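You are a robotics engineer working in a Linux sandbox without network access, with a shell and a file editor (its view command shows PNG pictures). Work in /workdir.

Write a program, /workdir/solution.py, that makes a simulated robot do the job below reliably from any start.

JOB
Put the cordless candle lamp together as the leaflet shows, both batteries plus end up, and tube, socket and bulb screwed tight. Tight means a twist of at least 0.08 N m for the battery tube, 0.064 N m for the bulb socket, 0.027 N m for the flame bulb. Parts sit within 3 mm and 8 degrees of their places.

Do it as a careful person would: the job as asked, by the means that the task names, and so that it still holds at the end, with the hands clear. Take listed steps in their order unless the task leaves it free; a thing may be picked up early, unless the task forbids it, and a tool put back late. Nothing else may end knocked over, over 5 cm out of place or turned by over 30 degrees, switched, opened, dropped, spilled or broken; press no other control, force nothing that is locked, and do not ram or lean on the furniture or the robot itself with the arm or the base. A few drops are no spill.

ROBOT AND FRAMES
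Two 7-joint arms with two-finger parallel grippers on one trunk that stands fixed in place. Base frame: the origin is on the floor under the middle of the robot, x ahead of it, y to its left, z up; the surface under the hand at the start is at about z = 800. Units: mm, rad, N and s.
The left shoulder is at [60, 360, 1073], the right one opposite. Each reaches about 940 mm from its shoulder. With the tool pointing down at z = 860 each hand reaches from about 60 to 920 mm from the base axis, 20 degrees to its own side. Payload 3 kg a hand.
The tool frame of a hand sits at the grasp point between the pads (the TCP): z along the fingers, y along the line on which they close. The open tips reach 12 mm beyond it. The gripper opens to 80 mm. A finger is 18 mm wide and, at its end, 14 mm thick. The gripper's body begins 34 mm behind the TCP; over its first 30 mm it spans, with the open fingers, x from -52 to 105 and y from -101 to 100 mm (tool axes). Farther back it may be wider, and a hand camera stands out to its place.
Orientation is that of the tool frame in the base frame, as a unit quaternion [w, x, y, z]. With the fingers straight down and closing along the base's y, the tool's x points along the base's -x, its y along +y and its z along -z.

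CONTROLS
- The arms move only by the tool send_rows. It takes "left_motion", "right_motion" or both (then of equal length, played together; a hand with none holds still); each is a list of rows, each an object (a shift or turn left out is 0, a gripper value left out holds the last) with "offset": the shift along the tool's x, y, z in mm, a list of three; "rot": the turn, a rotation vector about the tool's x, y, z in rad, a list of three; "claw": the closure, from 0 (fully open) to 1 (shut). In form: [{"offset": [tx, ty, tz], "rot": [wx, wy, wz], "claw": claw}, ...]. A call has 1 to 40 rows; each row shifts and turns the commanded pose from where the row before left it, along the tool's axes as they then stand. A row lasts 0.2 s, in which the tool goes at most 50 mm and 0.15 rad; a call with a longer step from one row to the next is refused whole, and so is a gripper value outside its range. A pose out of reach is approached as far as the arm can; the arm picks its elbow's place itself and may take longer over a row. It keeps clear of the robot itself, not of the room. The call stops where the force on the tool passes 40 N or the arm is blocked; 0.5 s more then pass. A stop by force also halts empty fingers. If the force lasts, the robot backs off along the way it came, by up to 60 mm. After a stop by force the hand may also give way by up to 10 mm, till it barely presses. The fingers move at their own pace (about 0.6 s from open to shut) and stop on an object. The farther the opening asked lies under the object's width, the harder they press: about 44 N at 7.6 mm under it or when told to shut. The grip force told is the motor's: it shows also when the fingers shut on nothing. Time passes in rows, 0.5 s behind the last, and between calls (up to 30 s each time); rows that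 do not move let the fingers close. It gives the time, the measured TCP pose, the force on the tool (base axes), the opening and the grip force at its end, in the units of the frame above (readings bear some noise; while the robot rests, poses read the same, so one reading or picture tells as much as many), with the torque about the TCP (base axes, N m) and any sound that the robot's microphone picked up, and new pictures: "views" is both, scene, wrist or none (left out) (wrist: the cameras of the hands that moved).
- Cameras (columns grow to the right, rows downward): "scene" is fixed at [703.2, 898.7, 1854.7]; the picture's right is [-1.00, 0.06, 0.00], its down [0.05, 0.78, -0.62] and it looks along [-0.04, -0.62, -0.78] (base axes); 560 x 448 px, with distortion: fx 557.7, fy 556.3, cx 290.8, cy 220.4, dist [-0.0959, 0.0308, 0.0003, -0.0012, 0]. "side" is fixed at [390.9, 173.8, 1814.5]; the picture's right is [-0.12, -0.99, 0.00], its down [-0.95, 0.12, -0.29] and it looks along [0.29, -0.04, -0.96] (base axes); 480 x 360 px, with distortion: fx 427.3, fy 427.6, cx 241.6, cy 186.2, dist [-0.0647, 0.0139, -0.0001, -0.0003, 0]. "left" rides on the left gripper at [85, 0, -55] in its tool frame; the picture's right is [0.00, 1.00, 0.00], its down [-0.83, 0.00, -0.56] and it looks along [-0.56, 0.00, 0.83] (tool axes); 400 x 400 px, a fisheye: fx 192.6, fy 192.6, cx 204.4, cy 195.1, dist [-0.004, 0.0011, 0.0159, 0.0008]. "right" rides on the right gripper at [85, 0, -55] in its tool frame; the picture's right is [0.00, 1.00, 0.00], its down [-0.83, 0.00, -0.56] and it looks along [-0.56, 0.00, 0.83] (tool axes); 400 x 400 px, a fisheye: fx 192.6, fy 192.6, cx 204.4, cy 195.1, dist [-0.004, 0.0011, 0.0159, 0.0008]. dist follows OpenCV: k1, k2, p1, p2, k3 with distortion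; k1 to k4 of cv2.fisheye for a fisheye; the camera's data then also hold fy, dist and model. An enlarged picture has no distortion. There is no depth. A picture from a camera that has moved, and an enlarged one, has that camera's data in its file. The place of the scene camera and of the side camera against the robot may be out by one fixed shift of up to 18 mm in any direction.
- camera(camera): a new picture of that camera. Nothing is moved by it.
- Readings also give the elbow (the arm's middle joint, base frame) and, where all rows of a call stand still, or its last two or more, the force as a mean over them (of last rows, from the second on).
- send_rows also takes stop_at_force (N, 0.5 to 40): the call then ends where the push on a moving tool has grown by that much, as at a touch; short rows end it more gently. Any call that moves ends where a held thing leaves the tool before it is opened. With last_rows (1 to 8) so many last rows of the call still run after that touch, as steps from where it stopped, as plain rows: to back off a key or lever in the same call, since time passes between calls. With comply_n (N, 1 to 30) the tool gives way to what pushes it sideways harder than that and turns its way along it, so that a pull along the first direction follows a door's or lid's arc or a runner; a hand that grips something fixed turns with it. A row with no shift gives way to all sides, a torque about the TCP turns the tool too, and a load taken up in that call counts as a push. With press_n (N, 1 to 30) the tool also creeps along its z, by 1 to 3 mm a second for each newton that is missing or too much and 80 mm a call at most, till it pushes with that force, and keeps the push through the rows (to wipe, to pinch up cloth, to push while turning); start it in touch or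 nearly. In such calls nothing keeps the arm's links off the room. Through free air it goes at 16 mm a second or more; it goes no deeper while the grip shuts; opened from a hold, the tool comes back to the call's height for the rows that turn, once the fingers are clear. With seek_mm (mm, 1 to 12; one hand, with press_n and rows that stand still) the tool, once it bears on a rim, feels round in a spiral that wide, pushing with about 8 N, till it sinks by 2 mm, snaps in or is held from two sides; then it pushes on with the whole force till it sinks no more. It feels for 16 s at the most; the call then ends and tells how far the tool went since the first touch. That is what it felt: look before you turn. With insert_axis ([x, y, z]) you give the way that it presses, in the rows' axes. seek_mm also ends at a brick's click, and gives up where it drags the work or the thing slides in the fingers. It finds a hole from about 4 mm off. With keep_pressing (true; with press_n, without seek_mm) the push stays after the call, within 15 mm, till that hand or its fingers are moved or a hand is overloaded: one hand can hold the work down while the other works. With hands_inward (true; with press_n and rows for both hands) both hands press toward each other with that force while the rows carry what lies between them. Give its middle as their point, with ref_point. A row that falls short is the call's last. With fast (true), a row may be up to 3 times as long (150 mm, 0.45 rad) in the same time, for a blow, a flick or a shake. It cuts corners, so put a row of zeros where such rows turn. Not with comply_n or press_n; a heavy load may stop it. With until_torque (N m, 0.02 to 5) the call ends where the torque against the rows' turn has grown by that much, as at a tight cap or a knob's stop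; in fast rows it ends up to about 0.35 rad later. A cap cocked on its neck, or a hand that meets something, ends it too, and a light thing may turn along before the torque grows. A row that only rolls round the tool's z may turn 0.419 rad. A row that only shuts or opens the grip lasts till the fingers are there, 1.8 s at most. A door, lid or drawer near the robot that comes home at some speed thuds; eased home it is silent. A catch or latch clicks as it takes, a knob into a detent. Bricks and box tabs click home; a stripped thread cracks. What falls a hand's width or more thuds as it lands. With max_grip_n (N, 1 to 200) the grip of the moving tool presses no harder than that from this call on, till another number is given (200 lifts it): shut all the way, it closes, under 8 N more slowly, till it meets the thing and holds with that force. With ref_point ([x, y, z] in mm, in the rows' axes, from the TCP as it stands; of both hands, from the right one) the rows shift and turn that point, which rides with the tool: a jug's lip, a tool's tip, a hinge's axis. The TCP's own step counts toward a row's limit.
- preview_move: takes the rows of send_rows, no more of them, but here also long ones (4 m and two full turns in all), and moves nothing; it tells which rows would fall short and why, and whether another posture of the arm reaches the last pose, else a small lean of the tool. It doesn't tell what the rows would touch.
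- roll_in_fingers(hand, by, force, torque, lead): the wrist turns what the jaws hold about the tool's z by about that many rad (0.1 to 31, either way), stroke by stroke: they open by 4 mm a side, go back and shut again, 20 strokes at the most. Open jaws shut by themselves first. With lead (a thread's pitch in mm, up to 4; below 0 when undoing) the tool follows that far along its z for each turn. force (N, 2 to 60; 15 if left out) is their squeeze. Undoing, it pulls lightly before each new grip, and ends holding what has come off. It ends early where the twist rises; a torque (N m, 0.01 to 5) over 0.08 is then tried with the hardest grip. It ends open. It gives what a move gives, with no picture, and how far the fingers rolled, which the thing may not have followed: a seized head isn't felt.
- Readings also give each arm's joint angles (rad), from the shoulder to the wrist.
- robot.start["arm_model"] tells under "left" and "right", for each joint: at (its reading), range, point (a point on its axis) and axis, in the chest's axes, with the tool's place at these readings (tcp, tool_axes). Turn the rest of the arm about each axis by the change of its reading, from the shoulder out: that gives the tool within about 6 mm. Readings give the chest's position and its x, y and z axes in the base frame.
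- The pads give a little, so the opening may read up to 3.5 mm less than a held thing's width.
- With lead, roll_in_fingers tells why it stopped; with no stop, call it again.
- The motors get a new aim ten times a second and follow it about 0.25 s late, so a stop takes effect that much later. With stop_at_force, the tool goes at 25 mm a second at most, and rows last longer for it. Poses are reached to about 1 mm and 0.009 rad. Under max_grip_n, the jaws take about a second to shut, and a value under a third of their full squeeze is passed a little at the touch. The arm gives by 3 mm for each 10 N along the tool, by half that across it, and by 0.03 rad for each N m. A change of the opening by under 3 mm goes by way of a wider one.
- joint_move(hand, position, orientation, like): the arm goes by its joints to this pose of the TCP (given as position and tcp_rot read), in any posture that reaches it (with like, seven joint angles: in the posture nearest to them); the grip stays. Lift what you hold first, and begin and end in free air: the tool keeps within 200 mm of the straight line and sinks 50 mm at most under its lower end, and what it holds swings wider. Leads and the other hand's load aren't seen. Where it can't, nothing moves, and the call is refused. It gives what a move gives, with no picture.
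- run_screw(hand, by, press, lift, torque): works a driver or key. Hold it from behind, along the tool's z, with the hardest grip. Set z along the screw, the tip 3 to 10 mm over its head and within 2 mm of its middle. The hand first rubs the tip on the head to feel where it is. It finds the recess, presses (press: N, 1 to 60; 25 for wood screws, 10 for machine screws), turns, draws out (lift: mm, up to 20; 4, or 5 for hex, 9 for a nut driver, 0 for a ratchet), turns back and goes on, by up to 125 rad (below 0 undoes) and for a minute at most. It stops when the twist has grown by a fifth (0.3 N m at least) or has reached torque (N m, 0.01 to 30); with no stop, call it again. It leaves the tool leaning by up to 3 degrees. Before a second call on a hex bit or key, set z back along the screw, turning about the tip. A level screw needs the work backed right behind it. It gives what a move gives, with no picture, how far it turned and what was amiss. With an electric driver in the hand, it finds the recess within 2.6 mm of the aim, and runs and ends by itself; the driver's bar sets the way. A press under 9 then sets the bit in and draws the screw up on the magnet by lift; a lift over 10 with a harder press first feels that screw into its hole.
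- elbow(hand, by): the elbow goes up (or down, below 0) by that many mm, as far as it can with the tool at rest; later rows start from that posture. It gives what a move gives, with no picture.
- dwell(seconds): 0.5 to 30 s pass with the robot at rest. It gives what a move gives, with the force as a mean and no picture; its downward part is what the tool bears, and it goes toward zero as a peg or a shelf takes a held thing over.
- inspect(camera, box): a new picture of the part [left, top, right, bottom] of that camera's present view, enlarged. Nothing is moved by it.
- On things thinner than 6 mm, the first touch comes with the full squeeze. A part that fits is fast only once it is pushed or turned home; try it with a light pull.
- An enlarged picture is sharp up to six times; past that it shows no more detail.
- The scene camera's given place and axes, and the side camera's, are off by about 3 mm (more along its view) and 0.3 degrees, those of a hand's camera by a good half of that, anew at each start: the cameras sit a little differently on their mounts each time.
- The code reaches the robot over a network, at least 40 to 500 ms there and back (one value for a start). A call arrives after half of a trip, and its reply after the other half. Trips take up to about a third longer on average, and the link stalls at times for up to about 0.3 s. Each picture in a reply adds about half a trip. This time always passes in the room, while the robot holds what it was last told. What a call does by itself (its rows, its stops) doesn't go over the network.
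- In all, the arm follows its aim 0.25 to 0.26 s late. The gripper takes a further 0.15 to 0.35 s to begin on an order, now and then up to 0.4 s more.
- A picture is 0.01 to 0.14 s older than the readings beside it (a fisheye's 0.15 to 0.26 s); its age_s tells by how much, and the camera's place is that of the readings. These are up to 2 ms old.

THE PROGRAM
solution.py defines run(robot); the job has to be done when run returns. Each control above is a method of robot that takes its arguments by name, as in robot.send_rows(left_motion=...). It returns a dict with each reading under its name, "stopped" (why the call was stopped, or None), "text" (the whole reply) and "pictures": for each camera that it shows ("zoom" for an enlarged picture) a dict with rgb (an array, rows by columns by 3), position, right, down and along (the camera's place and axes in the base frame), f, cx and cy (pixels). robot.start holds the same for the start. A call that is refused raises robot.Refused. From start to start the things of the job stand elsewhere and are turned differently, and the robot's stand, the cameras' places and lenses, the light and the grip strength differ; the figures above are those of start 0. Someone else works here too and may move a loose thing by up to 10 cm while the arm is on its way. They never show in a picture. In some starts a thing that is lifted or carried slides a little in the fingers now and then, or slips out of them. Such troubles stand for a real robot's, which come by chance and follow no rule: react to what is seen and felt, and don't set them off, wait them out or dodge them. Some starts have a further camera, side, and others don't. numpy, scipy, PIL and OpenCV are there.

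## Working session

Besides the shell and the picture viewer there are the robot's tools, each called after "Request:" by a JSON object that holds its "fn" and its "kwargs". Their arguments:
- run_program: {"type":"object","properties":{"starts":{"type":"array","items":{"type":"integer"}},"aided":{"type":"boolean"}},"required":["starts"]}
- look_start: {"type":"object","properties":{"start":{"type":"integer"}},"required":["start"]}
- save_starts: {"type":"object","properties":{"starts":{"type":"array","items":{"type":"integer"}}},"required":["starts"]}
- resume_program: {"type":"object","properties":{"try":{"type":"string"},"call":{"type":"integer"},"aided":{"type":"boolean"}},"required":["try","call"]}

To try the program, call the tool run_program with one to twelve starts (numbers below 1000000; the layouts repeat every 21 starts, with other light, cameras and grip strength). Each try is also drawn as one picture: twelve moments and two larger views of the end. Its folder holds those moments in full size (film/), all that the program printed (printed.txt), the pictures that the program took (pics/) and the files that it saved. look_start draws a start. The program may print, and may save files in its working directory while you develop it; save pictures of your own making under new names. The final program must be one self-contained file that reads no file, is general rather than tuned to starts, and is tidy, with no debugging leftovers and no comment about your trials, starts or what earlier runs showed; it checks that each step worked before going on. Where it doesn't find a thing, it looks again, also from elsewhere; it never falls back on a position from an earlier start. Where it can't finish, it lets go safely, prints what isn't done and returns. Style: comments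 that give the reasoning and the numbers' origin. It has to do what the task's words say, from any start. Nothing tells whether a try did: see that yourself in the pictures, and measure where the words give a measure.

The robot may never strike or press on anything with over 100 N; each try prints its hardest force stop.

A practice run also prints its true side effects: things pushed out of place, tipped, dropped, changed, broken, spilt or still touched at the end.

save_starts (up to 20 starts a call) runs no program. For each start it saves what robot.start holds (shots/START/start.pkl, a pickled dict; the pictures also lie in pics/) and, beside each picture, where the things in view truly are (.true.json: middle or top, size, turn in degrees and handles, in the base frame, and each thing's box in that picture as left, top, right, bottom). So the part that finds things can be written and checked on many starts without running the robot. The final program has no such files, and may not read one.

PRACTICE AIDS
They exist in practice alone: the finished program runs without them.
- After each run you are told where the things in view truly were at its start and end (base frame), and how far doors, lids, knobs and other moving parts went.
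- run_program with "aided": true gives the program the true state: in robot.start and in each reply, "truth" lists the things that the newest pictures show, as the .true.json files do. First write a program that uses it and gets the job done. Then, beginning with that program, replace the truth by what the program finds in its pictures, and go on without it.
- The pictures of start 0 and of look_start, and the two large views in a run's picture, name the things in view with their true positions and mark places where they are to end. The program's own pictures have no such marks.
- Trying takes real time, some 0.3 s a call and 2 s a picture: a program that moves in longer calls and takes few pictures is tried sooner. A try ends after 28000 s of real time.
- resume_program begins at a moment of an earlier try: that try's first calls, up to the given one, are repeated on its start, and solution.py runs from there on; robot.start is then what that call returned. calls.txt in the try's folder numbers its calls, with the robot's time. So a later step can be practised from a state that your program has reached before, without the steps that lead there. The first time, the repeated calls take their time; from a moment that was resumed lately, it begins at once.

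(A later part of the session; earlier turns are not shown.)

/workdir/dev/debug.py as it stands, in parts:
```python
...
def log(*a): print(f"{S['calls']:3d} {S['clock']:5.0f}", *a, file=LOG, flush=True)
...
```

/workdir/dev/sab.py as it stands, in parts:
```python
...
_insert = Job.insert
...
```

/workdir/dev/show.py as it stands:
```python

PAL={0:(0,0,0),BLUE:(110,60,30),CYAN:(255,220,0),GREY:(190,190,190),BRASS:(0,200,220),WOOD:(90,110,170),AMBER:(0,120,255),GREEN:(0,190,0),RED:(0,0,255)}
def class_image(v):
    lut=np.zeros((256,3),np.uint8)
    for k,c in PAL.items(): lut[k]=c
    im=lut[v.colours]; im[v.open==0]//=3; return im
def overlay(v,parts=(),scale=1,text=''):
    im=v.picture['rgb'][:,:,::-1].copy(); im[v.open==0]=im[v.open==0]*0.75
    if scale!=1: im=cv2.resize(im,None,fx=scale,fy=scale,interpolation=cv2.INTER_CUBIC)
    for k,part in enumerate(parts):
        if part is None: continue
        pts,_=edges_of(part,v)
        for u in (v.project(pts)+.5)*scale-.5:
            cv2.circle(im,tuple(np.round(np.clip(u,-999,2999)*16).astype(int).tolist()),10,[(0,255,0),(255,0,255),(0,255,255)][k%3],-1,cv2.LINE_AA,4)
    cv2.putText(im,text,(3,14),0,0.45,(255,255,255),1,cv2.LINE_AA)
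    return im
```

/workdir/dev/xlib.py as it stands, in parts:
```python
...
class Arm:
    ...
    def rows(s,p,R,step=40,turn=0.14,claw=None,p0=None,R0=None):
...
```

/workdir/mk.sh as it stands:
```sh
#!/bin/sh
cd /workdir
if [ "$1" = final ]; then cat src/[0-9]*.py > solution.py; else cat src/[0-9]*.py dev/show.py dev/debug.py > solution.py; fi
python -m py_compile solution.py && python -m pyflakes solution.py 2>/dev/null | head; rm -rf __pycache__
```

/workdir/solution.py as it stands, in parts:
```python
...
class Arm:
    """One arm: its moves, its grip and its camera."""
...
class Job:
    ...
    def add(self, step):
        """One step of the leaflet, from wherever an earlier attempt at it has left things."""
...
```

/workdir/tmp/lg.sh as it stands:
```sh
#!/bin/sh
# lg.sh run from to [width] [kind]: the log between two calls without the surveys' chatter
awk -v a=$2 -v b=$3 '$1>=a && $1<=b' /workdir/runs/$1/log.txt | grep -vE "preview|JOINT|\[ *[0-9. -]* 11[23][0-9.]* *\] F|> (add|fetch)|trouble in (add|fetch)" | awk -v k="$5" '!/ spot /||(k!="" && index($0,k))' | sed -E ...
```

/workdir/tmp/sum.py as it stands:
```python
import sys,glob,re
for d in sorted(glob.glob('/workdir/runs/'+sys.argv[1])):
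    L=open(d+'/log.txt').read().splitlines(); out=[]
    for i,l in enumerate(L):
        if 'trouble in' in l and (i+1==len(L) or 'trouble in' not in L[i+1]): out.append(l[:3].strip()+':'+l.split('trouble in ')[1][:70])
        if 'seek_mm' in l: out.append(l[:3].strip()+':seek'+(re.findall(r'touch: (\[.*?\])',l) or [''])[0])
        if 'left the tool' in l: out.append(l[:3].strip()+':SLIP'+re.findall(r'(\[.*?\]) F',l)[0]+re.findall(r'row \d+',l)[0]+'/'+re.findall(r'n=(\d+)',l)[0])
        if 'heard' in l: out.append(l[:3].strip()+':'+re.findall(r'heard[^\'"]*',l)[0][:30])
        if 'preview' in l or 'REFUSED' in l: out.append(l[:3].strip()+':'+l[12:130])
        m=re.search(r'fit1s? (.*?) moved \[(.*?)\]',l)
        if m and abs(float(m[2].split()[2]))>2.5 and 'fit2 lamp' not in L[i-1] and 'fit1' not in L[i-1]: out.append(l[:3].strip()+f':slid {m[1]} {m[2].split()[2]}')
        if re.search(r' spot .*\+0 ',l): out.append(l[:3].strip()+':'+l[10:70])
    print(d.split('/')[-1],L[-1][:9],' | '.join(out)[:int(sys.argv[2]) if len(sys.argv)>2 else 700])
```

Request:
{"fn": "run_program", "kwargs": {"starts": [108,129,150,127,148,119,140,118,123,122], "aided": true}}

```text
start 108: the program ran to its end; ended at 610 s after 291 calls; force stops 0; side effects: none; picture: runs/032_start108/film.png
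truly, at the start (base frame, mm): weighted lamp foot middle [860.0, -318.0, 820.0], turned 85.0 degrees; battery middle [956.0, -198.0, 825.0], turned 152.0 degrees; battery middle [655.0, 25.0, 825.0], turned 101.0 degrees; candle sleeve middle [765.0, -112.0, 848.0], turned -88.0 degrees; holly ring middle [668.0, -128.0, 808.0], turned 73.0 degrees; battery tube middle [804.0, -187.0, 860.0], turned 105.0 degrees; bulb socket middle [657.0, 170.0, 811.0], turned -147.0 degrees; flame bulb middle [680.0, -35.0, 829.0], turned -93.0 degrees; drilled parts block middle [730.0, -300.0, 810.0], turned -90.0 degrees; leaflet middle [837.0, 186.0, 933.0], turned -83.0 degrees
truly, at the end (base frame, mm): weighted lamp foot middle [822.0, -366.0, 820.0], turned 85.0 degrees; battery middle [822.0, -367.0, 923.0], turned 103.0 degrees; battery middle [822.0, -366.0, 873.0], turned 64.0 degrees; candle sleeve middle [822.0, -367.0, 892.0], turned -64.0 degrees; holly ring middle [821.0, -367.0, 852.0], turned 65.0 degrees; battery tube middle [822.0, -366.0, 890.0], turned 91.0 degrees; bulb socket middle [822.0, -366.0, 954.0], turned -146.0 degrees; flame bulb middle [822.0, -366.0, 984.0], turned -93.0 degrees
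truly, parts that move: top wrapping sideboard drawer slides from 0 (shut) to 308 (open) mm: 0 at the start, 0 to 0 on the way, 0 at the end; right wrapping sideboard door turns from 0 (shut) to 108 (open) degrees: 0 at the start, 0 to 0 on the way, 0 at the end; middle wrapping sideboard drawer slides from 0 (shut) to 308 (open) mm: 0 at the start, 0 to 0 on the way, 0 at the end
Step 2, attempt 1: the foot left the fingers.
Step 2, attempt 2: the foot is not where it was.
The lamp is together.
robot time 610 s, calls 291, real 736 s

start 129: the program ran to its end; ended at 636 s after 257 calls; force stops 0; side effects: none; picture: runs/032_start129/film.png
truly, at the start (base frame, mm): weighted lamp foot middle [861.0, -317.0, 820.0], turned 85.0 degrees; battery middle [956.0, -198.0, 825.0], turned 152.0 degrees; battery middle [655.0, 26.0, 825.0], turned 101.0 degrees; candle sleeve middle [766.0, -112.0, 848.0], turned -88.0 degrees; holly ring middle [668.0, -128.0, 808.0], turned 73.0 degrees; battery tube middle [804.0, -187.0, 860.0], turned 105.0 degrees; bulb socket middle [657.0, 171.0, 811.0], turned -147.0 degrees; flame bulb middle [680.0, -34.0, 829.0], turned -93.0 degrees; leaflet middle [837.0, 186.0, 933.0], turned -83.0 degrees; drilled parts block middle [730.0, -300.0, 810.0], turned -90.0 degrees; top wrapping sideboard drawer middle [724.0, 250.0, 630.0], slid to 0.0 (shut 0.0, open 308.0)
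truly, at the end (base frame, mm): weighted lamp foot middle [694.0, 94.0, 820.0], turned 56.0 degrees; battery middle [695.0, 94.0, 923.0], turned 135.0 degrees; battery middle [694.0, 94.0, 873.0], turned 71.0 degrees; candle sleeve middle [695.0, 95.0, 892.0], turned -16.0 degrees; holly ring middle [694.0, 94.0, 852.0], turned 44.0 degrees; battery tube middle [694.0, 94.0, 890.0], turned 136.0 degrees; bulb socket middle [694.0, 94.0, 954.0], turned -38.0 degrees; flame bulb middle [694.0, 94.0, 984.0], turned -134.0 degrees
truly, parts that move: top wrapping sideboard drawer slides from 0 (shut) to 308 (open) mm: 0 at the start, 0 to 0 on the way, 0 at the end; right wrapping sideboard door turns from 0 (shut) to 108 (open) degrees: 0 at the start, 0 to 0 on the way, 0 at the end
The lamp is together.
robot time 636 s, calls 257, real 606 s

start 150: the program ran to its end; ended at 645 s after 285 calls; force stops 0; side effects: none; picture: runs/032_start150/film.png
truly, at the start (base frame, mm): weighted lamp foot middle [860.0, -318.0, 820.0], turned 85.0 degrees; battery middle [956.0, -198.0, 825.0], turned 152.0 degrees; battery middle [655.0, 25.0, 825.0], turned 101.0 degrees; candle sleeve middle [765.0, -112.0, 848.0], turned -88.0 degrees; holly ring middle [668.0, -128.0, 808.0], turned 73.0 degrees; battery tube middle [804.0, -187.0, 860.0], turned 105.0 degrees; bulb socket middle [657.0, 170.0, 811.0], turned -147.0 degrees; flame bulb middle [680.0, -35.0, 829.0], turned -93.0 degrees; leaflet middle [837.0, 186.0, 933.0], turned -83.0 degrees; drilled parts block middle [730.0, -300.0, 810.0], turned -90.0 degrees
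truly, at the end (base frame, mm): weighted lamp foot middle [692.0, 93.0, 820.0], turned 45.0 degrees; battery middle [692.0, 93.0, 923.0], turned 105.0 degrees; battery middle [692.0, 93.0, 873.0], turned 59.0 degrees; candle sleeve middle [692.0, 94.0, 892.0], turned -32.0 degrees; holly ring middle [693.0, 94.0, 852.0], turned 41.0 degrees; battery tube middle [692.0, 93.0, 890.0], turned 110.0 degrees; bulb socket middle [692.0, 93.0, 954.0], turned -67.0 degrees; flame bulb middle [692.0, 93.0, 984.0], turned -144.0 degrees
truly, parts that move: top wrapping sideboard drawer slides from 0 (shut) to 308 (open) mm: 0 at the start, 0 to 0 on the way, 0 at the end; right wrapping sideboard door turns from 0 (shut) to 108 (open) degrees: 0 at the start, 0 to 0 on the way, 0 at the end; middle wrapping sideboard drawer slides from 0 (shut) to 308 (open) mm: 0 at the start, 0 to 0 on the way, 0 at the end
Step 5, attempt 1: the candle sleeve does not sit as it should.
The lamp is together.
robot time 645 s, calls 285, real 661 s

start 127: the program ran to its end; ended at 557 s after 267 calls; force stops 0; side effects: none; picture: runs/032_start127/film.png
truly, at the start (base frame, mm): weighted lamp foot middle [852.0, -233.0, 820.0], turned -132.0 degrees; battery middle [687.0, 151.0, 825.0], turned 176.0 degrees; battery middle [735.0, -37.0, 825.0], turned -37.0 degrees; candle sleeve middle [911.0, -36.0, 848.0], turned -117.0 degrees; holly ring middle [662.0, 295.0, 808.0], turned -124.0 degrees; battery tube middle [820.0, -112.0, 860.0], turned 96.0 degrees; bulb socket middle [656.0, 21.0, 811.0], turned -112.0 degrees; flame bulb middle [774.0, -20.0, 829.0], turned -28.0 degrees; drilled parts block middle [680.0, -250.0, 810.0], turned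 -90.0 degrees; leaflet middle [839.0, 270.0, 933.0], turned -90.0 degrees
truly, at the end (base frame, mm): weighted lamp foot middle [612.0, 99.0, 820.0], turned -36.0 degrees; battery middle [612.0, 99.0, 923.0], turned 129.0 degrees; battery middle [612.0, 99.0, 873.0], turned 19.0 degrees; candle sleeve middle [611.0, 99.0, 892.0], turned -11.0 degrees; holly ring middle [611.0, 99.0, 852.0], turned -147.0 degrees; battery tube middle [612.0, 99.0, 890.0], turned 43.0 degrees; bulb socket middle [612.0, 99.0, 954.0], turned -88.0 degrees; flame bulb middle [612.0, 99.0, 984.0], turned -15.0 degrees; tissue box middle [729.0, 651.0, 836.0], turned -72.0 degrees
truly, parts that move: top wrapping sideboard drawer slides from 0 (shut) to 308 (open) mm: 0 at the start, 0 to 0 on the way, 0 at the end; middle wrapping sideboard drawer slides from 0 (shut) to 308 (open) mm: 0 at the start, 0 to 0 on the way, 0 at the end; right wrapping sideboard door turns from 0 (shut) to 108 (open) degrees: 0 at the start, 0 to 0 on the way, 0 at the end
Step 3, attempt 1: the battery does not go on.
The lamp is together.
robot time 557 s, calls 267, real 667 s

start 148: the program ran to its end; ended at 667 s after 306 calls; force stops 0; side effects: none; picture: runs/032_start148/film.png
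truly, at the start (base frame, mm): weighted lamp foot middle [852.0, -233.0, 820.0], turned -132.0 degrees; battery middle [687.0, 151.0, 825.0], turned 176.0 degrees; battery middle [735.0, -37.0, 825.0], turned -37.0 degrees; candle sleeve middle [911.0, -36.0, 848.0], turned -117.0 degrees; holly ring middle [662.0, 295.0, 808.0], turned -124.0 degrees; battery tube middle [820.0, -112.0, 860.0], turned 96.0 degrees; bulb socket middle [656.0, 21.0, 811.0], turned -112.0 degrees; flame bulb middle [774.0, -20.0, 829.0], turned -28.0 degrees; drilled parts block middle [680.0, -250.0, 810.0], turned -90.0 degrees; leaflet middle [839.0, 270.0, 933.0], turned -90.0 degrees; top wrapping sideboard drawer middle [674.0, 300.0, 630.0], slid to 0.0 (shut 0.0, open 308.0)
truly, at the end (base frame, mm): weighted lamp foot middle [605.0, 98.0, 820.0], turned -94.0 degrees; battery middle [605.0, 98.0, 923.0], turned 151.0 degrees; battery middle [605.0, 98.0, 873.0], turned 9.0 degrees; candle sleeve middle [605.0, 98.0, 892.0], turned -32.0 degrees; holly ring middle [604.0, 98.0, 852.0], turned -163.0 degrees; battery tube middle [605.0, 98.0, 890.0], turned 48.0 degrees; bulb socket middle [605.0, 98.0, 954.0], turned -105.0 degrees; flame bulb middle [605.0, 98.0, 984.0], turned -22.0 degrees; tissue box middle [729.0, 651.0, 836.0], turned -72.0 degrees
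truly, parts that move: top wrapping sideboard drawer slides from 0 (shut) to 308 (open) mm: 0 at the start, 0 to 0 on the way, 0 at the end; middle wrapping sideboard drawer slides from 0 (shut) to 308 (open) mm: 0 at the start, 0 to 0 on the way, 0 at the end; right wrapping sideboard door turns from 0 (shut) to 108 (open) degrees: 0 at the start, 0 to 0 on the way, 0 at the end
Step 2, attempt 1: the foot is not where it was.
Step 4, attempt 1: the battery left the fingers.
The lamp is together.
robot time 667 s, calls 306, real 775 s

start 119: the program ran to its end; ended at 488 s after 243 calls; force stops 0; side effects: none; picture: runs/032_start119/film.png
truly, at the start (base frame, mm): weighted lamp foot middle [632.0, -52.0, 820.0], turned 160.0 degrees; battery middle [728.0, -1.0, 825.0], turned 158.0 degrees; battery middle [564.0, -235.0, 825.0], turned -168.0 degrees; candle sleeve middle [862.0, -145.0, 848.0], turned -100.0 degrees; holly ring middle [610.0, 115.0, 808.0], turned -120.0 degrees; battery tube middle [593.0, -293.0, 860.0], turned -145.0 degrees; bulb socket middle [644.0, 277.0, 811.0], turned 166.0 degrees; flame bulb middle [735.0, -115.0, 829.0], turned 40.0 degrees; drilled parts block middle [680.0, -300.0, 810.0], turned -90.0 degrees; leaflet middle [785.0, 237.0, 933.0], turned -91.0 degrees
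truly, at the end (base frame, mm): weighted lamp foot middle [623.0, -10.0, 820.0], turned 143.0 degrees; battery middle [624.0, -10.0, 873.0], turned 175.0 degrees; candle sleeve middle [623.0, -10.0, 892.0], turned -58.0 degrees; holly ring middle [622.0, -11.0, 852.0], turned -85.0 degrees; battery tube middle [623.0, -10.0, 890.0], turned -130.0 degrees; bulb socket middle [623.0, -10.0, 954.0], turned 65.0 degrees; flame bulb middle [623.0, -10.0, 984.0], turned 35.0 degrees; drilled parts block middle [680.0, -300.0, 810.0], turned -90.0 degrees; tissue box middle [729.0, 601.0, 836.0], turned -72.0 degrees
truly, parts that move: top wrapping sideboard drawer slides from 0 (shut) to 308 (open) mm: 0 at the start, 0 to 0 on the way, 0 at the end; right wrapping sideboard door turns from 0 (shut) to 108 (open) degrees: 0 at the start, 0 to 0 on the way, 0 at the end; middle wrapping sideboard drawer slides from 0 (shut) to 308 (open) mm: 0 at the start, 0 to 0 on the way, 0 at the end
The lamp is together.
robot time 488 s, calls 243, real 674 s

start 140: the program ran to its end; ended at 499 s after 243 calls; force stops 0; side effects: none; picture: runs/032_start140/film.png
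truly, at the start (base frame, mm): weighted lamp foot middle [632.0, -52.0, 820.0], turned 160.0 degrees; battery middle [728.0, -1.0, 825.0], turned 158.0 degrees; battery middle [564.0, -235.0, 825.0], turned -168.0 degrees; candle sleeve middle [862.0, -145.0, 848.0], turned -100.0 degrees; holly ring middle [610.0, 115.0, 808.0], turned -120.0 degrees; battery tube middle [593.0, -293.0, 860.0], turned -145.0 degrees; bulb socket middle [644.0, 277.0, 811.0], turned 166.0 degrees; flame bulb middle [735.0, -115.0, 829.0], turned 40.0 degrees; drilled parts block middle [680.0, -300.0, 810.0], turned -90.0 degrees; leaflet middle [785.0, 237.0, 933.0], turned -91.0 degrees
truly, at the end (base frame, mm): weighted lamp foot middle [628.0, -17.0, 820.0], turned 125.0 degrees; battery middle [629.0, -17.0, 923.0], turned -61.0 degrees; battery middle [628.0, -17.0, 873.0], turned -180.0 degrees; candle sleeve middle [628.0, -17.0, 892.0], turned -73.0 degrees; holly ring middle [627.0, -17.0, 852.0], turned -108.0 degrees; battery tube middle [628.0, -17.0, 890.0], turned -149.0 degrees; bulb socket middle [628.0, -17.0, 954.0], turned 52.0 degrees; flame bulb middle [628.0, -17.0, 984.0], turned 31.0 degrees; drilled parts block middle [680.0, -300.0, 810.0], turned -90.0 degrees; tissue box middle [729.0, 601.0, 836.0], turned -72.0 degrees
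truly, parts that move: top wrapping sideboard drawer slides from 0 (shut) to 308 (open) mm: 0 at the start, 0 to 0 on the way, 0 at the end; right wrapping sideboard door turns from 0 (shut) to 108 (open) degrees: 0 at the start, 0 to 0 on the way, 0 at the end; middle wrapping sideboard drawer slides from 0 (shut) to 308 (open) mm: 0 at the start, 0 to 0 on the way, 0 at the end
The lamp is together.
robot time 499 s, calls 243, real 670 s

start 118: the program ran to its end; ended at 605 s after 281 calls; force stops 0; side effects: none; picture: runs/032_start118/film.png
truly, at the start (base frame, mm): weighted lamp foot middle [645.0, 251.0, 820.0], turned 180.0 degrees; battery middle [584.0, -100.0, 825.0], turned 178.0 degrees; battery middle [611.0, -183.0, 825.0], turned 96.0 degrees; candle sleeve middle [828.0, -231.0, 848.0], turned 73.0 degrees; holly ring middle [596.0, -11.0, 808.0], turned 45.0 degrees; battery tube middle [847.0, -110.0, 860.0], turned -126.0 degrees; bulb socket middle [726.0, 56.0, 811.0], turned -13.0 degrees; flame bulb middle [765.0, 3.0, 829.0], turned 157.0 degrees; drilled parts block middle [680.0, -200.0, 810.0], turned -90.0 degrees; leaflet middle [821.0, 299.0, 933.0], turned -90.0 degrees
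truly, at the end (base frame, mm): weighted lamp foot middle [638.0, 132.0, 820.0], turned 168.0 degrees; battery middle [637.0, 131.0, 873.0], turned -165.0 degrees; battery middle [637.0, 131.0, 923.0], turned 78.0 degrees; candle sleeve middle [637.0, 131.0, 892.0], turned 176.0 degrees; holly ring middle [638.0, 132.0, 852.0], turned 55.0 degrees; battery tube middle [638.0, 132.0, 890.0], turned -64.0 degrees; bulb socket middle [638.0, 132.0, 954.0], turned -4.0 degrees; flame bulb middle [638.0, 132.0, 984.0], turned 176.0 degrees
truly, parts that move: top wrapping sideboard drawer slides from 0 (shut) to 308 (open) mm: 0 at the start, 0 to 0 on the way, 0 at the end; middle wrapping sideboard drawer slides from 0 (shut) to 308 (open) mm: 0 at the start, 0 to 0 on the way, 0 at the end; right wrapping sideboard door turns from 0 (shut) to 108 (open) degrees: 0 at the start, 0 to 0 on the way, 0 at the end
Step 4, attempt 1: the battery left the fingers.
The lamp is together.
robot time 605 s, calls 281, real 701 s

start 123: the program ran to its end; ended at 535 s after 244 calls; force stops 0; side effects: none; picture: runs/032_start123/film.png
truly, at the start (base frame, mm): weighted lamp foot middle [617.0, -104.0, 820.0], turned 34.0 degrees; battery middle [809.0, -402.0, 825.0], turned -114.0 degrees; battery middle [575.0, -310.0, 825.0], turned 150.0 degrees; candle sleeve middle [675.0, 4.0, 848.0], turned -47.0 degrees; holly ring middle [869.0, -97.0, 808.0], turned 103.0 degrees; battery tube middle [773.0, -94.0, 860.0], turned 73.0 degrees; bulb socket middle [668.0, 75.0, 811.0], turned -28.0 degrees; flame bulb middle [739.0, -40.0, 829.0], turned 89.0 degrees; leaflet middle [831.0, 215.0, 933.0], turned -92.0 degrees; drilled parts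 block middle [680.0, -300.0, 810.0], turned -90.0 degrees
truly, at the end (base frame, mm): weighted lamp foot middle [610.0, -37.0, 820.0], turned 19.0 degrees; battery middle [610.0, -36.0, 923.0], turned -97.0 degrees; battery middle [610.0, -36.0, 873.0], turned 160.0 degrees; candle sleeve middle [609.0, -36.0, 892.0], turned -129.0 degrees; holly ring middle [609.0, -36.0, 852.0], turned 90.0 degrees; battery tube middle [610.0, -37.0, 890.0], turned 52.0 degrees; bulb socket middle [610.0, -37.0, 954.0], turned 21.0 degrees; flame bulb middle [610.0, -37.0, 984.0], turned -30.0 degrees; drilled parts block middle [680.0, -300.0, 810.0], turned -90.0 degrees; tissue box middle [729.0, 602.0, 836.0], turned -72.0 degrees
truly, parts that move: top wrapping sideboard drawer slides from 0 (shut) to 308 (open) mm: 0 at the start, 0 to 0 on the way, 0 at the end; right wrapping sideboard door turns from 0 (shut) to 108 (open) degrees: 0 at the start, 0 to 0 on the way, 0 at the end
The lamp is together.
robot time 535 s, calls 244, real 658 s

start 122: the program ran to its end; ended at 519 s after 246 calls; force stops 0; side effects: none; picture: runs/032_start122/film.png
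truly, at the start (base frame, mm): weighted lamp foot middle [747.0, -35.0, 820.0], turned -28.0 degrees; battery middle [895.0, -56.0, 825.0], turned -39.0 degrees; battery middle [777.0, -218.0, 825.0], turned -74.0 degrees; candle sleeve middle [590.0, -208.0, 848.0], turned 5.0 degrees; holly ring middle [621.0, -69.0, 808.0], turned 23.0 degrees; battery tube middle [609.0, 105.0, 860.0], turned 60.0 degrees; bulb socket middle [686.0, 236.0, 811.0], turned 153.0 degrees; flame bulb middle [795.0, -258.0, 829.0], turned 160.0 degrees; drilled parts block middle [680.0, -250.0, 810.0], turned -90.0 degrees; leaflet middle [834.0, 265.0, 933.0], turned -90.0 degrees
truly, at the end (base frame, mm): weighted lamp foot middle [623.0, 24.0, 820.0], turned -47.0 degrees; battery middle [623.0, 24.0, 923.0], turned -17.0 degrees; battery middle [623.0, 24.0, 873.0], turned -102.0 degrees; candle sleeve middle [623.0, 23.0, 892.0], turned 8.0 degrees; holly ring middle [622.0, 22.0, 852.0], turned 15.0 degrees; battery tube middle [623.0, 24.0, 890.0], turned 46.0 degrees; bulb socket middle [623.0, 24.0, 954.0], turned 69.0 degrees; flame bulb middle [623.0, 24.0, 984.0], turned 174.0 degrees
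truly, parts that move: top wrapping sideboard drawer slides from 0 (shut) to 308 (open) mm: 0 at the start, 0 to 0 on the way, 0 at the end; right wrapping sideboard door turns from 0 (shut) to 108 (open) degrees: 0 at the start, 0 to 0 on the way, 0 at the end; middle wrapping sideboard drawer slides from 0 (shut) to 308 (open) mm: 0 at the start, 0 to 0 on the way, 0 at the end
The lamp is together.
robot time 519 s, calls 246, real 611 s
```

```bash
cd /workdir && python tmp/sum.py '032_*' 400; grep " cap " runs/032_start119/log.txt; echo; n=$(grep -m1 "does not sit" runs/032_start150/log.txt | cut -c1-3); tmp/lg.sh 032_start150 $((n-16)) $((n+26)) 200; echo; n=$(grep -m1 "does not go on" runs/032_start127/log.txt | cut -c1-3); tmp/lg.sh 032_start127 $((n-12)) $((n+10)) 240
```

```text
032_start108 291   610 31:SLIP[ 860.8 -316.5  994.1]row 8/33 | 31:place_foot the foot left the fingers | 56:place_foot the foot is not where it was
032_start118 281   605 110:SLIP[ 633.    94.6 1020.2]row 19/26 | 110:heard: thud | 110:add the battery left the fingers
032_start119 243   488 
032_start122 246   519 
032_start123 244   535 154:seek[-0.9, -2.3, -39.3] | 173:seek[0.1, -2.2, -0.1]
032_start127 267   557 95:seek[0.4, -1.0, -0.5] | 97:add the battery does not go on | 199:seek[-1.2, -0.9, -3.4]
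032_start129 257   636 130:seek[-0.6, -0.6, -28.9]
032_start140 243   499 
032_start148 306   667 27:place_foot the foot is not where it was | 137:SLIP[688.5 154.7 992.8]row 7/23 | 137:add the battery left the fingers
032_start150 285   645 130:seek[0.5, 0.0, 0.1] | 159:add the candle sleeve does not sit as it should | 217:seek[-1.4, 0.7, 0.0]
 97   194 #16 v21 cap [621.7 -10.9 849. ] 0.60 other level 0.35
119   239 #22 v26 cap [622.  -11.8 899. ] 0.63 other level 0.26

143 334 . r n=7 [ 808. -282.3 922.9] F [ 0. -0.1 -0.6] w 45.0 sw -0.14 
144 334 #27 v32 fit2 candle sleeve moved [3.4 0. 0. ] s=0.59 like=0.93/1.00 err [-0. -0.2 0. ] tilt 0/0 local [ -2. -2.9 122.7] -0.1
145 336 . r n=4 [ 811.3 -281.6 912.3] F [-0.3 0.4 -1.3] w 45.0 sw -0.12 
146 338 . r n=7 {stop_at_force: 4.0} [ 810.5 -281.9 887.1] F [0.1 0.1 0.3] w 45.0 sw -0.12 
147 339 . r n=1 {max_grip_n: 30.0} [ 810.6 -282. 887.2] F [-0.1 -0.3 -0.5] w 24.6 sw -0.12 
147 339 > insert right candle sleeve
149 346 . r n=31 [ 665.2 100. 1051.9] F [ 0.7 0.6 -0.3] w 24.6 sw -0.43 
150 346 #28 v33 fit1 candle sleeve moved [-0. -0. 0.2] s=0.71 like=0.96/0.91 err [-0.5 -0. -0. ] tilt 0/0 local [-0. 0. 87.] -0.0
150 346 #29 v33 fit1s candle sleeve moved [-0.3 0.1 0.2] s=0.71 like=0.96/0.91 err [-0.7 0. -0.1] tilt 0/0 local [-0.3 0. 87. ] -0.2
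150 346 #30 v33 fit2 lamp moved [-0.4 -0. 0. ] s=0.57 like=0.86/0.92 err [-0. 0.4 0. ] tilt 0/0 local [ 23.9 -0.7 252. ] -0.1
151 348 . r n=5 [ 689.1 94. 1044.2] F [ 0.7 0. -0.3] w 24.6 sw -0.42 
152 350 . r n=3 [ 689. 94. 1040.6] F [ 0.4 -0.1 -0.1] w 24.6 sw -0.46 
153 352 . r n=10 {stop_at_force: 4.0} [ 688.9 94.6 1028.4] F [-0.5 -1.1 0.5] w 24.6 sw -0.48 
154 359 . r n=27 {stop_at_force: 4.0} [689. 94.5 931.1] F [-0.4 -0.3 0.7] w 24.6 sw -0.43 ["stopped in row 27 (right hand): the force on the tool changed by as much as was asked; the commanded pose no
155 360 . r n=1 {max_grip_n: 200} [688.9 94.6 931.1] F [ 0.6 0.4 -0.4] w 44.4 sw -0.43 
156 362 . r n=6 [688.8 94.4 967.4] F [-0.1 -0.6 -0.4] w 44.4 sw -0.40 
156 362 > confirm candle sleeve right
157 363 . r n=4 [689.2 94.3 976.8] F [ 0.3 -0.2 -0.6] w 44.4 sw -0.43 
158 364 . r n=2 [688.8 95.5 976.4] F [ 0. 0. -0.2] w 44.4 sw -0.42 
159 364 #31 v34 fit2 lamp moved [-0.4 -0.2 0. ] s=0.62 like=0.80/1.00 err [-0.2 0.6 0. ] tilt 0/0 local [ -0.4 0.5 176.7] -0.1
159 364 #32 v34 fit1 candle sleeve moved [ 0. 0. -2.5] s=0.61 like=0.84/1.00 err [-0.2 -0.4 3.5] tilt 0/0 local [ -0.3 0.6 129.3] -0.1
159 364 ! trouble in confirm the candle sleeve does not sit as it should
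159 364 > survey
177 391 > confirm candle sleeve 
181 413 . r n=24 [690.1 93.5 975.5] F [ 0.2 -0.3 0.7] w 45.1 sw -0.17 
182 413 #33 v43 fit2 lamp moved [0.1 0.2 0. ] s=0.56 like=0.75/1.00 err [0.6 0.7 0. ] tilt 0/0 local [ -0.8 1.4 175.6] -0.1
182 413 #34 v43 fit1 candle sleeve moved [ 0. 0. -4.9] s=0.59 like=0.89/1.00 err [ 0.6 -0.3 1.1] tilt 0/0 local [ -0.7 1.3 130.5] -0.1
182 413 > pick_up left holly ring cost 0 [669.13, -128.85, 813.5, -0.0, -0.0, -1.19] -> None

 85 181 #13 v19 fit2 battery moved [ 2.1 -0. 0. ] s=0.58 like=0.93/1.00 err [0.8 0.5 0. ] tilt 0/0 local [-2. -1.2 77. ] -0.2
 86 182 . r n=4 [737.2 -36.7 866.1] F [ 0.6 -0.1 -0.2] w 34.5 sw -0.08 
 87 184 . r n=6 {stop_at_force: 4.0} [735.9 -35.6 844.9] F [-0.4 0.5 0.2] w 34.5 sw -0.10 
 88 185 . r n=1 {max_grip_n: 30.0} [735.9 -35.6 845. ] F [0.2 0.7 0.4] w 12.8 sw -0.10 
 88 185 > insert right battery
 90 191 . r n=24 [ 611.5 118. 1011.6] F [-0.1 0.8 0. ] w 12.8 sw -0.21 
 91 191 #14 v20 fit1 battery moved [ 0. 0. -0.4] s=0.40 like=0.79/0.86 err [0. 1. 0.] tilt 0/0 local [-0. -0. 45.4] 0.0
 91 191 #15 v20 fit1s battery moved [-0. -0.6 -0.4] s=0.41 like=0.80/0.86 err [0. 0.7 0. ] tilt 1/0 local [ 0.6 -0. 45.4] 0.8
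 91 191 #16 v20 fit2 lamp moved [0.7 0. 0. ] s=0.52 like=0.85/0.77 err [ 0.7 -0.3 0. ] tilt 0/0 local [ 19.4 -0.8 211.4] 0.0
 92 193 . r n=5 [ 613. 98.7 1003.3] F [-0.5 -0.6 -0.7] w 12.8 sw -0.19 
 93 194 . r n=3 [612.8 99. 996.7] F [-1. 0. 0.8] w 12.8 sw -0.19 
 94 196 . r n=9 {stop_at_force: 4.0} [613.4 97.7 995.1] F [0. 1.5 0.3] w 12.8 sw -0.19 ["stopped in row 4 (right hand): the force on the tool changed by as much as was asked; the commanded pose now lies on the rows line, as far along as the
 95 213 . r n=2 {press_n: 6, seek_mm: 3} [613.7 96.8 994.4] F [-1.3 3.8 6.6] w 13.2 sw -0.18 [the right tool went since the first touch: [0.4, -1.0, -0.5]]
 96 214 . r n=4 [ 614.3 96.4 1005.2] F [ 0. -0.1 0.6] w 13.2 sw -0.19 
 97 215 . r n=3 [ 614.1 96.2 1010.8] F [-1. 0.1 -1.6] w 13.2 sw -0.20 
 97 215 ! trouble in insert the battery does not go on
 97 215 > insert right battery
 99 218 . r n=11 [ 613.9 117. 1010.6] F [ 0.9 0.9 -0.2] w 13.2 sw -0.21 
100 218 #17 v21 fit1 battery moved [ 0. -0. 1.6] s=0.37 like=0.68/0.86 err [0.5 2.3 0.9] tilt 0/5 local [-0. -0. 43.8] -0.0
100 218 #18 v21 fit1s battery moved [-0.1 -4.4 1.3] s=0.44 like=0.81/0.86 err [0.5 0.5 0.5] tilt 6/5 local [ 4.4 -0. 44.1] 6.0
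102 222 . r n=10 [ 615.8 116.7 1009.4] F [0.1 0. 0. ] w 13.2 sw -0.19 
103 222 #19 v22 fit1 battery moved [ 0. -0. -0.1] s=0.44 like=0.82/0.84 err [0.2 0.6 0.1] tilt 0/1 local [ 4.4 -0. 44.2] 6.0
103 222 #20 v22 fit1s battery moved [-0. -0. -0.] s=0.44 like=0.82/0.84 err [0.2 0.6 0.1] tilt 0/1 local [ 4.5 -0. 44.1] 6.0
103 222 #21 v22 fit2 lamp moved [0.2 0.1 0. ] s=0.54 like=0.88/0.72 err [ 0.9 -0.2 0. ] tilt 0/0 local [ 39.5 0.3 206.5] 5.9
104 224 . r n=5 [ 612.8 98.1 1002.8] F [ 0.2 0.3 -0.6] w 13.2 sw -0.18 
105 225 . r n=3 [612.7 97.8 997.9] F [-0.6 -0.7 0.5] w 13.2 sw -0.17 
106 227 . r n=10 {stop_at_force: 4.0} [612.6 98.6 985.8] F [-0.5 -0.2 -0.2] w 13.2 sw -0.19 
107 229 . r n=7 {stop_at_force: 4.0} [612.2 99.1 965.1] F [ 0.8 -0.6 0.4] w 13.2 sw -0.17 
```

```bash
cd /workdir && cat mksab.sh; cat > dev/drop.py <<'E'
# ---- practice only: let go of a part in mid-carry, as a slip would ----
_send = Arm.send; _insert = Job.insert; D = dict(armed=False, done=set(), rng=None)
def insert(self, arm, step):
    if D['rng'] is None: D['rng'] = np.random.default_rng(int(1e3 * abs(self.robot.start['pictures']['left']['rgb'].mean())) + SEED)
    if not D['done']: D['steps'] = D.get('steps') or set(D['rng'].choice(STEPS_TO_DROP, 1).tolist())
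    D['armed'] = self.done in D['steps'] and self.done not in D['done']; D['done'].add(self.done)
    return _insert(self, arm, step)
def send(self, rows, **options):
    if D['armed'] and self.held is not None and len(rows) > 12:
        D['armed'] = False; k = int(D['rng'].integers(6, len(rows) - 2)); rows = [dict(r) for r in rows[:k + 3]]
        rows[k]['claw'] = 1 - min(self.opening + 12, 80) / 80
        log('SABOTAGE drop', self.held.kind.name, k, len(rows))
        self.robot.send_rows(**{f'{self.side}_motion': rows})
        return _send(self, [{'claw': 1.0}])
    return _send(self, rows, **options)
Arm.send, Job.insert = send, insert
E
cat > mkdrop.sh <<'E'
#!/bin/sh
cd /workdir; (cat src/[0-9]*.py dev/show.py dev/debug.py; echo "STEPS_TO_DROP = $1; SEED = ${2:-0}"; cat dev/drop.py) > solution.py; python -m py_compile solution.py; rm -rf __pycache__
E
chmod +x mkdrop.sh; ./mkdrop.sh "[1,2,3,4,5,6,7]" 0
```

```text
#!/bin/sh
cd /workdir
./mk.sh; sed "s/STEPS_TO_DROP/$1/; s/SEED/${2:-0}/" dev/sab.py >> solution.py; python -m py_compile solution.py; rm -rf __pycache__
```

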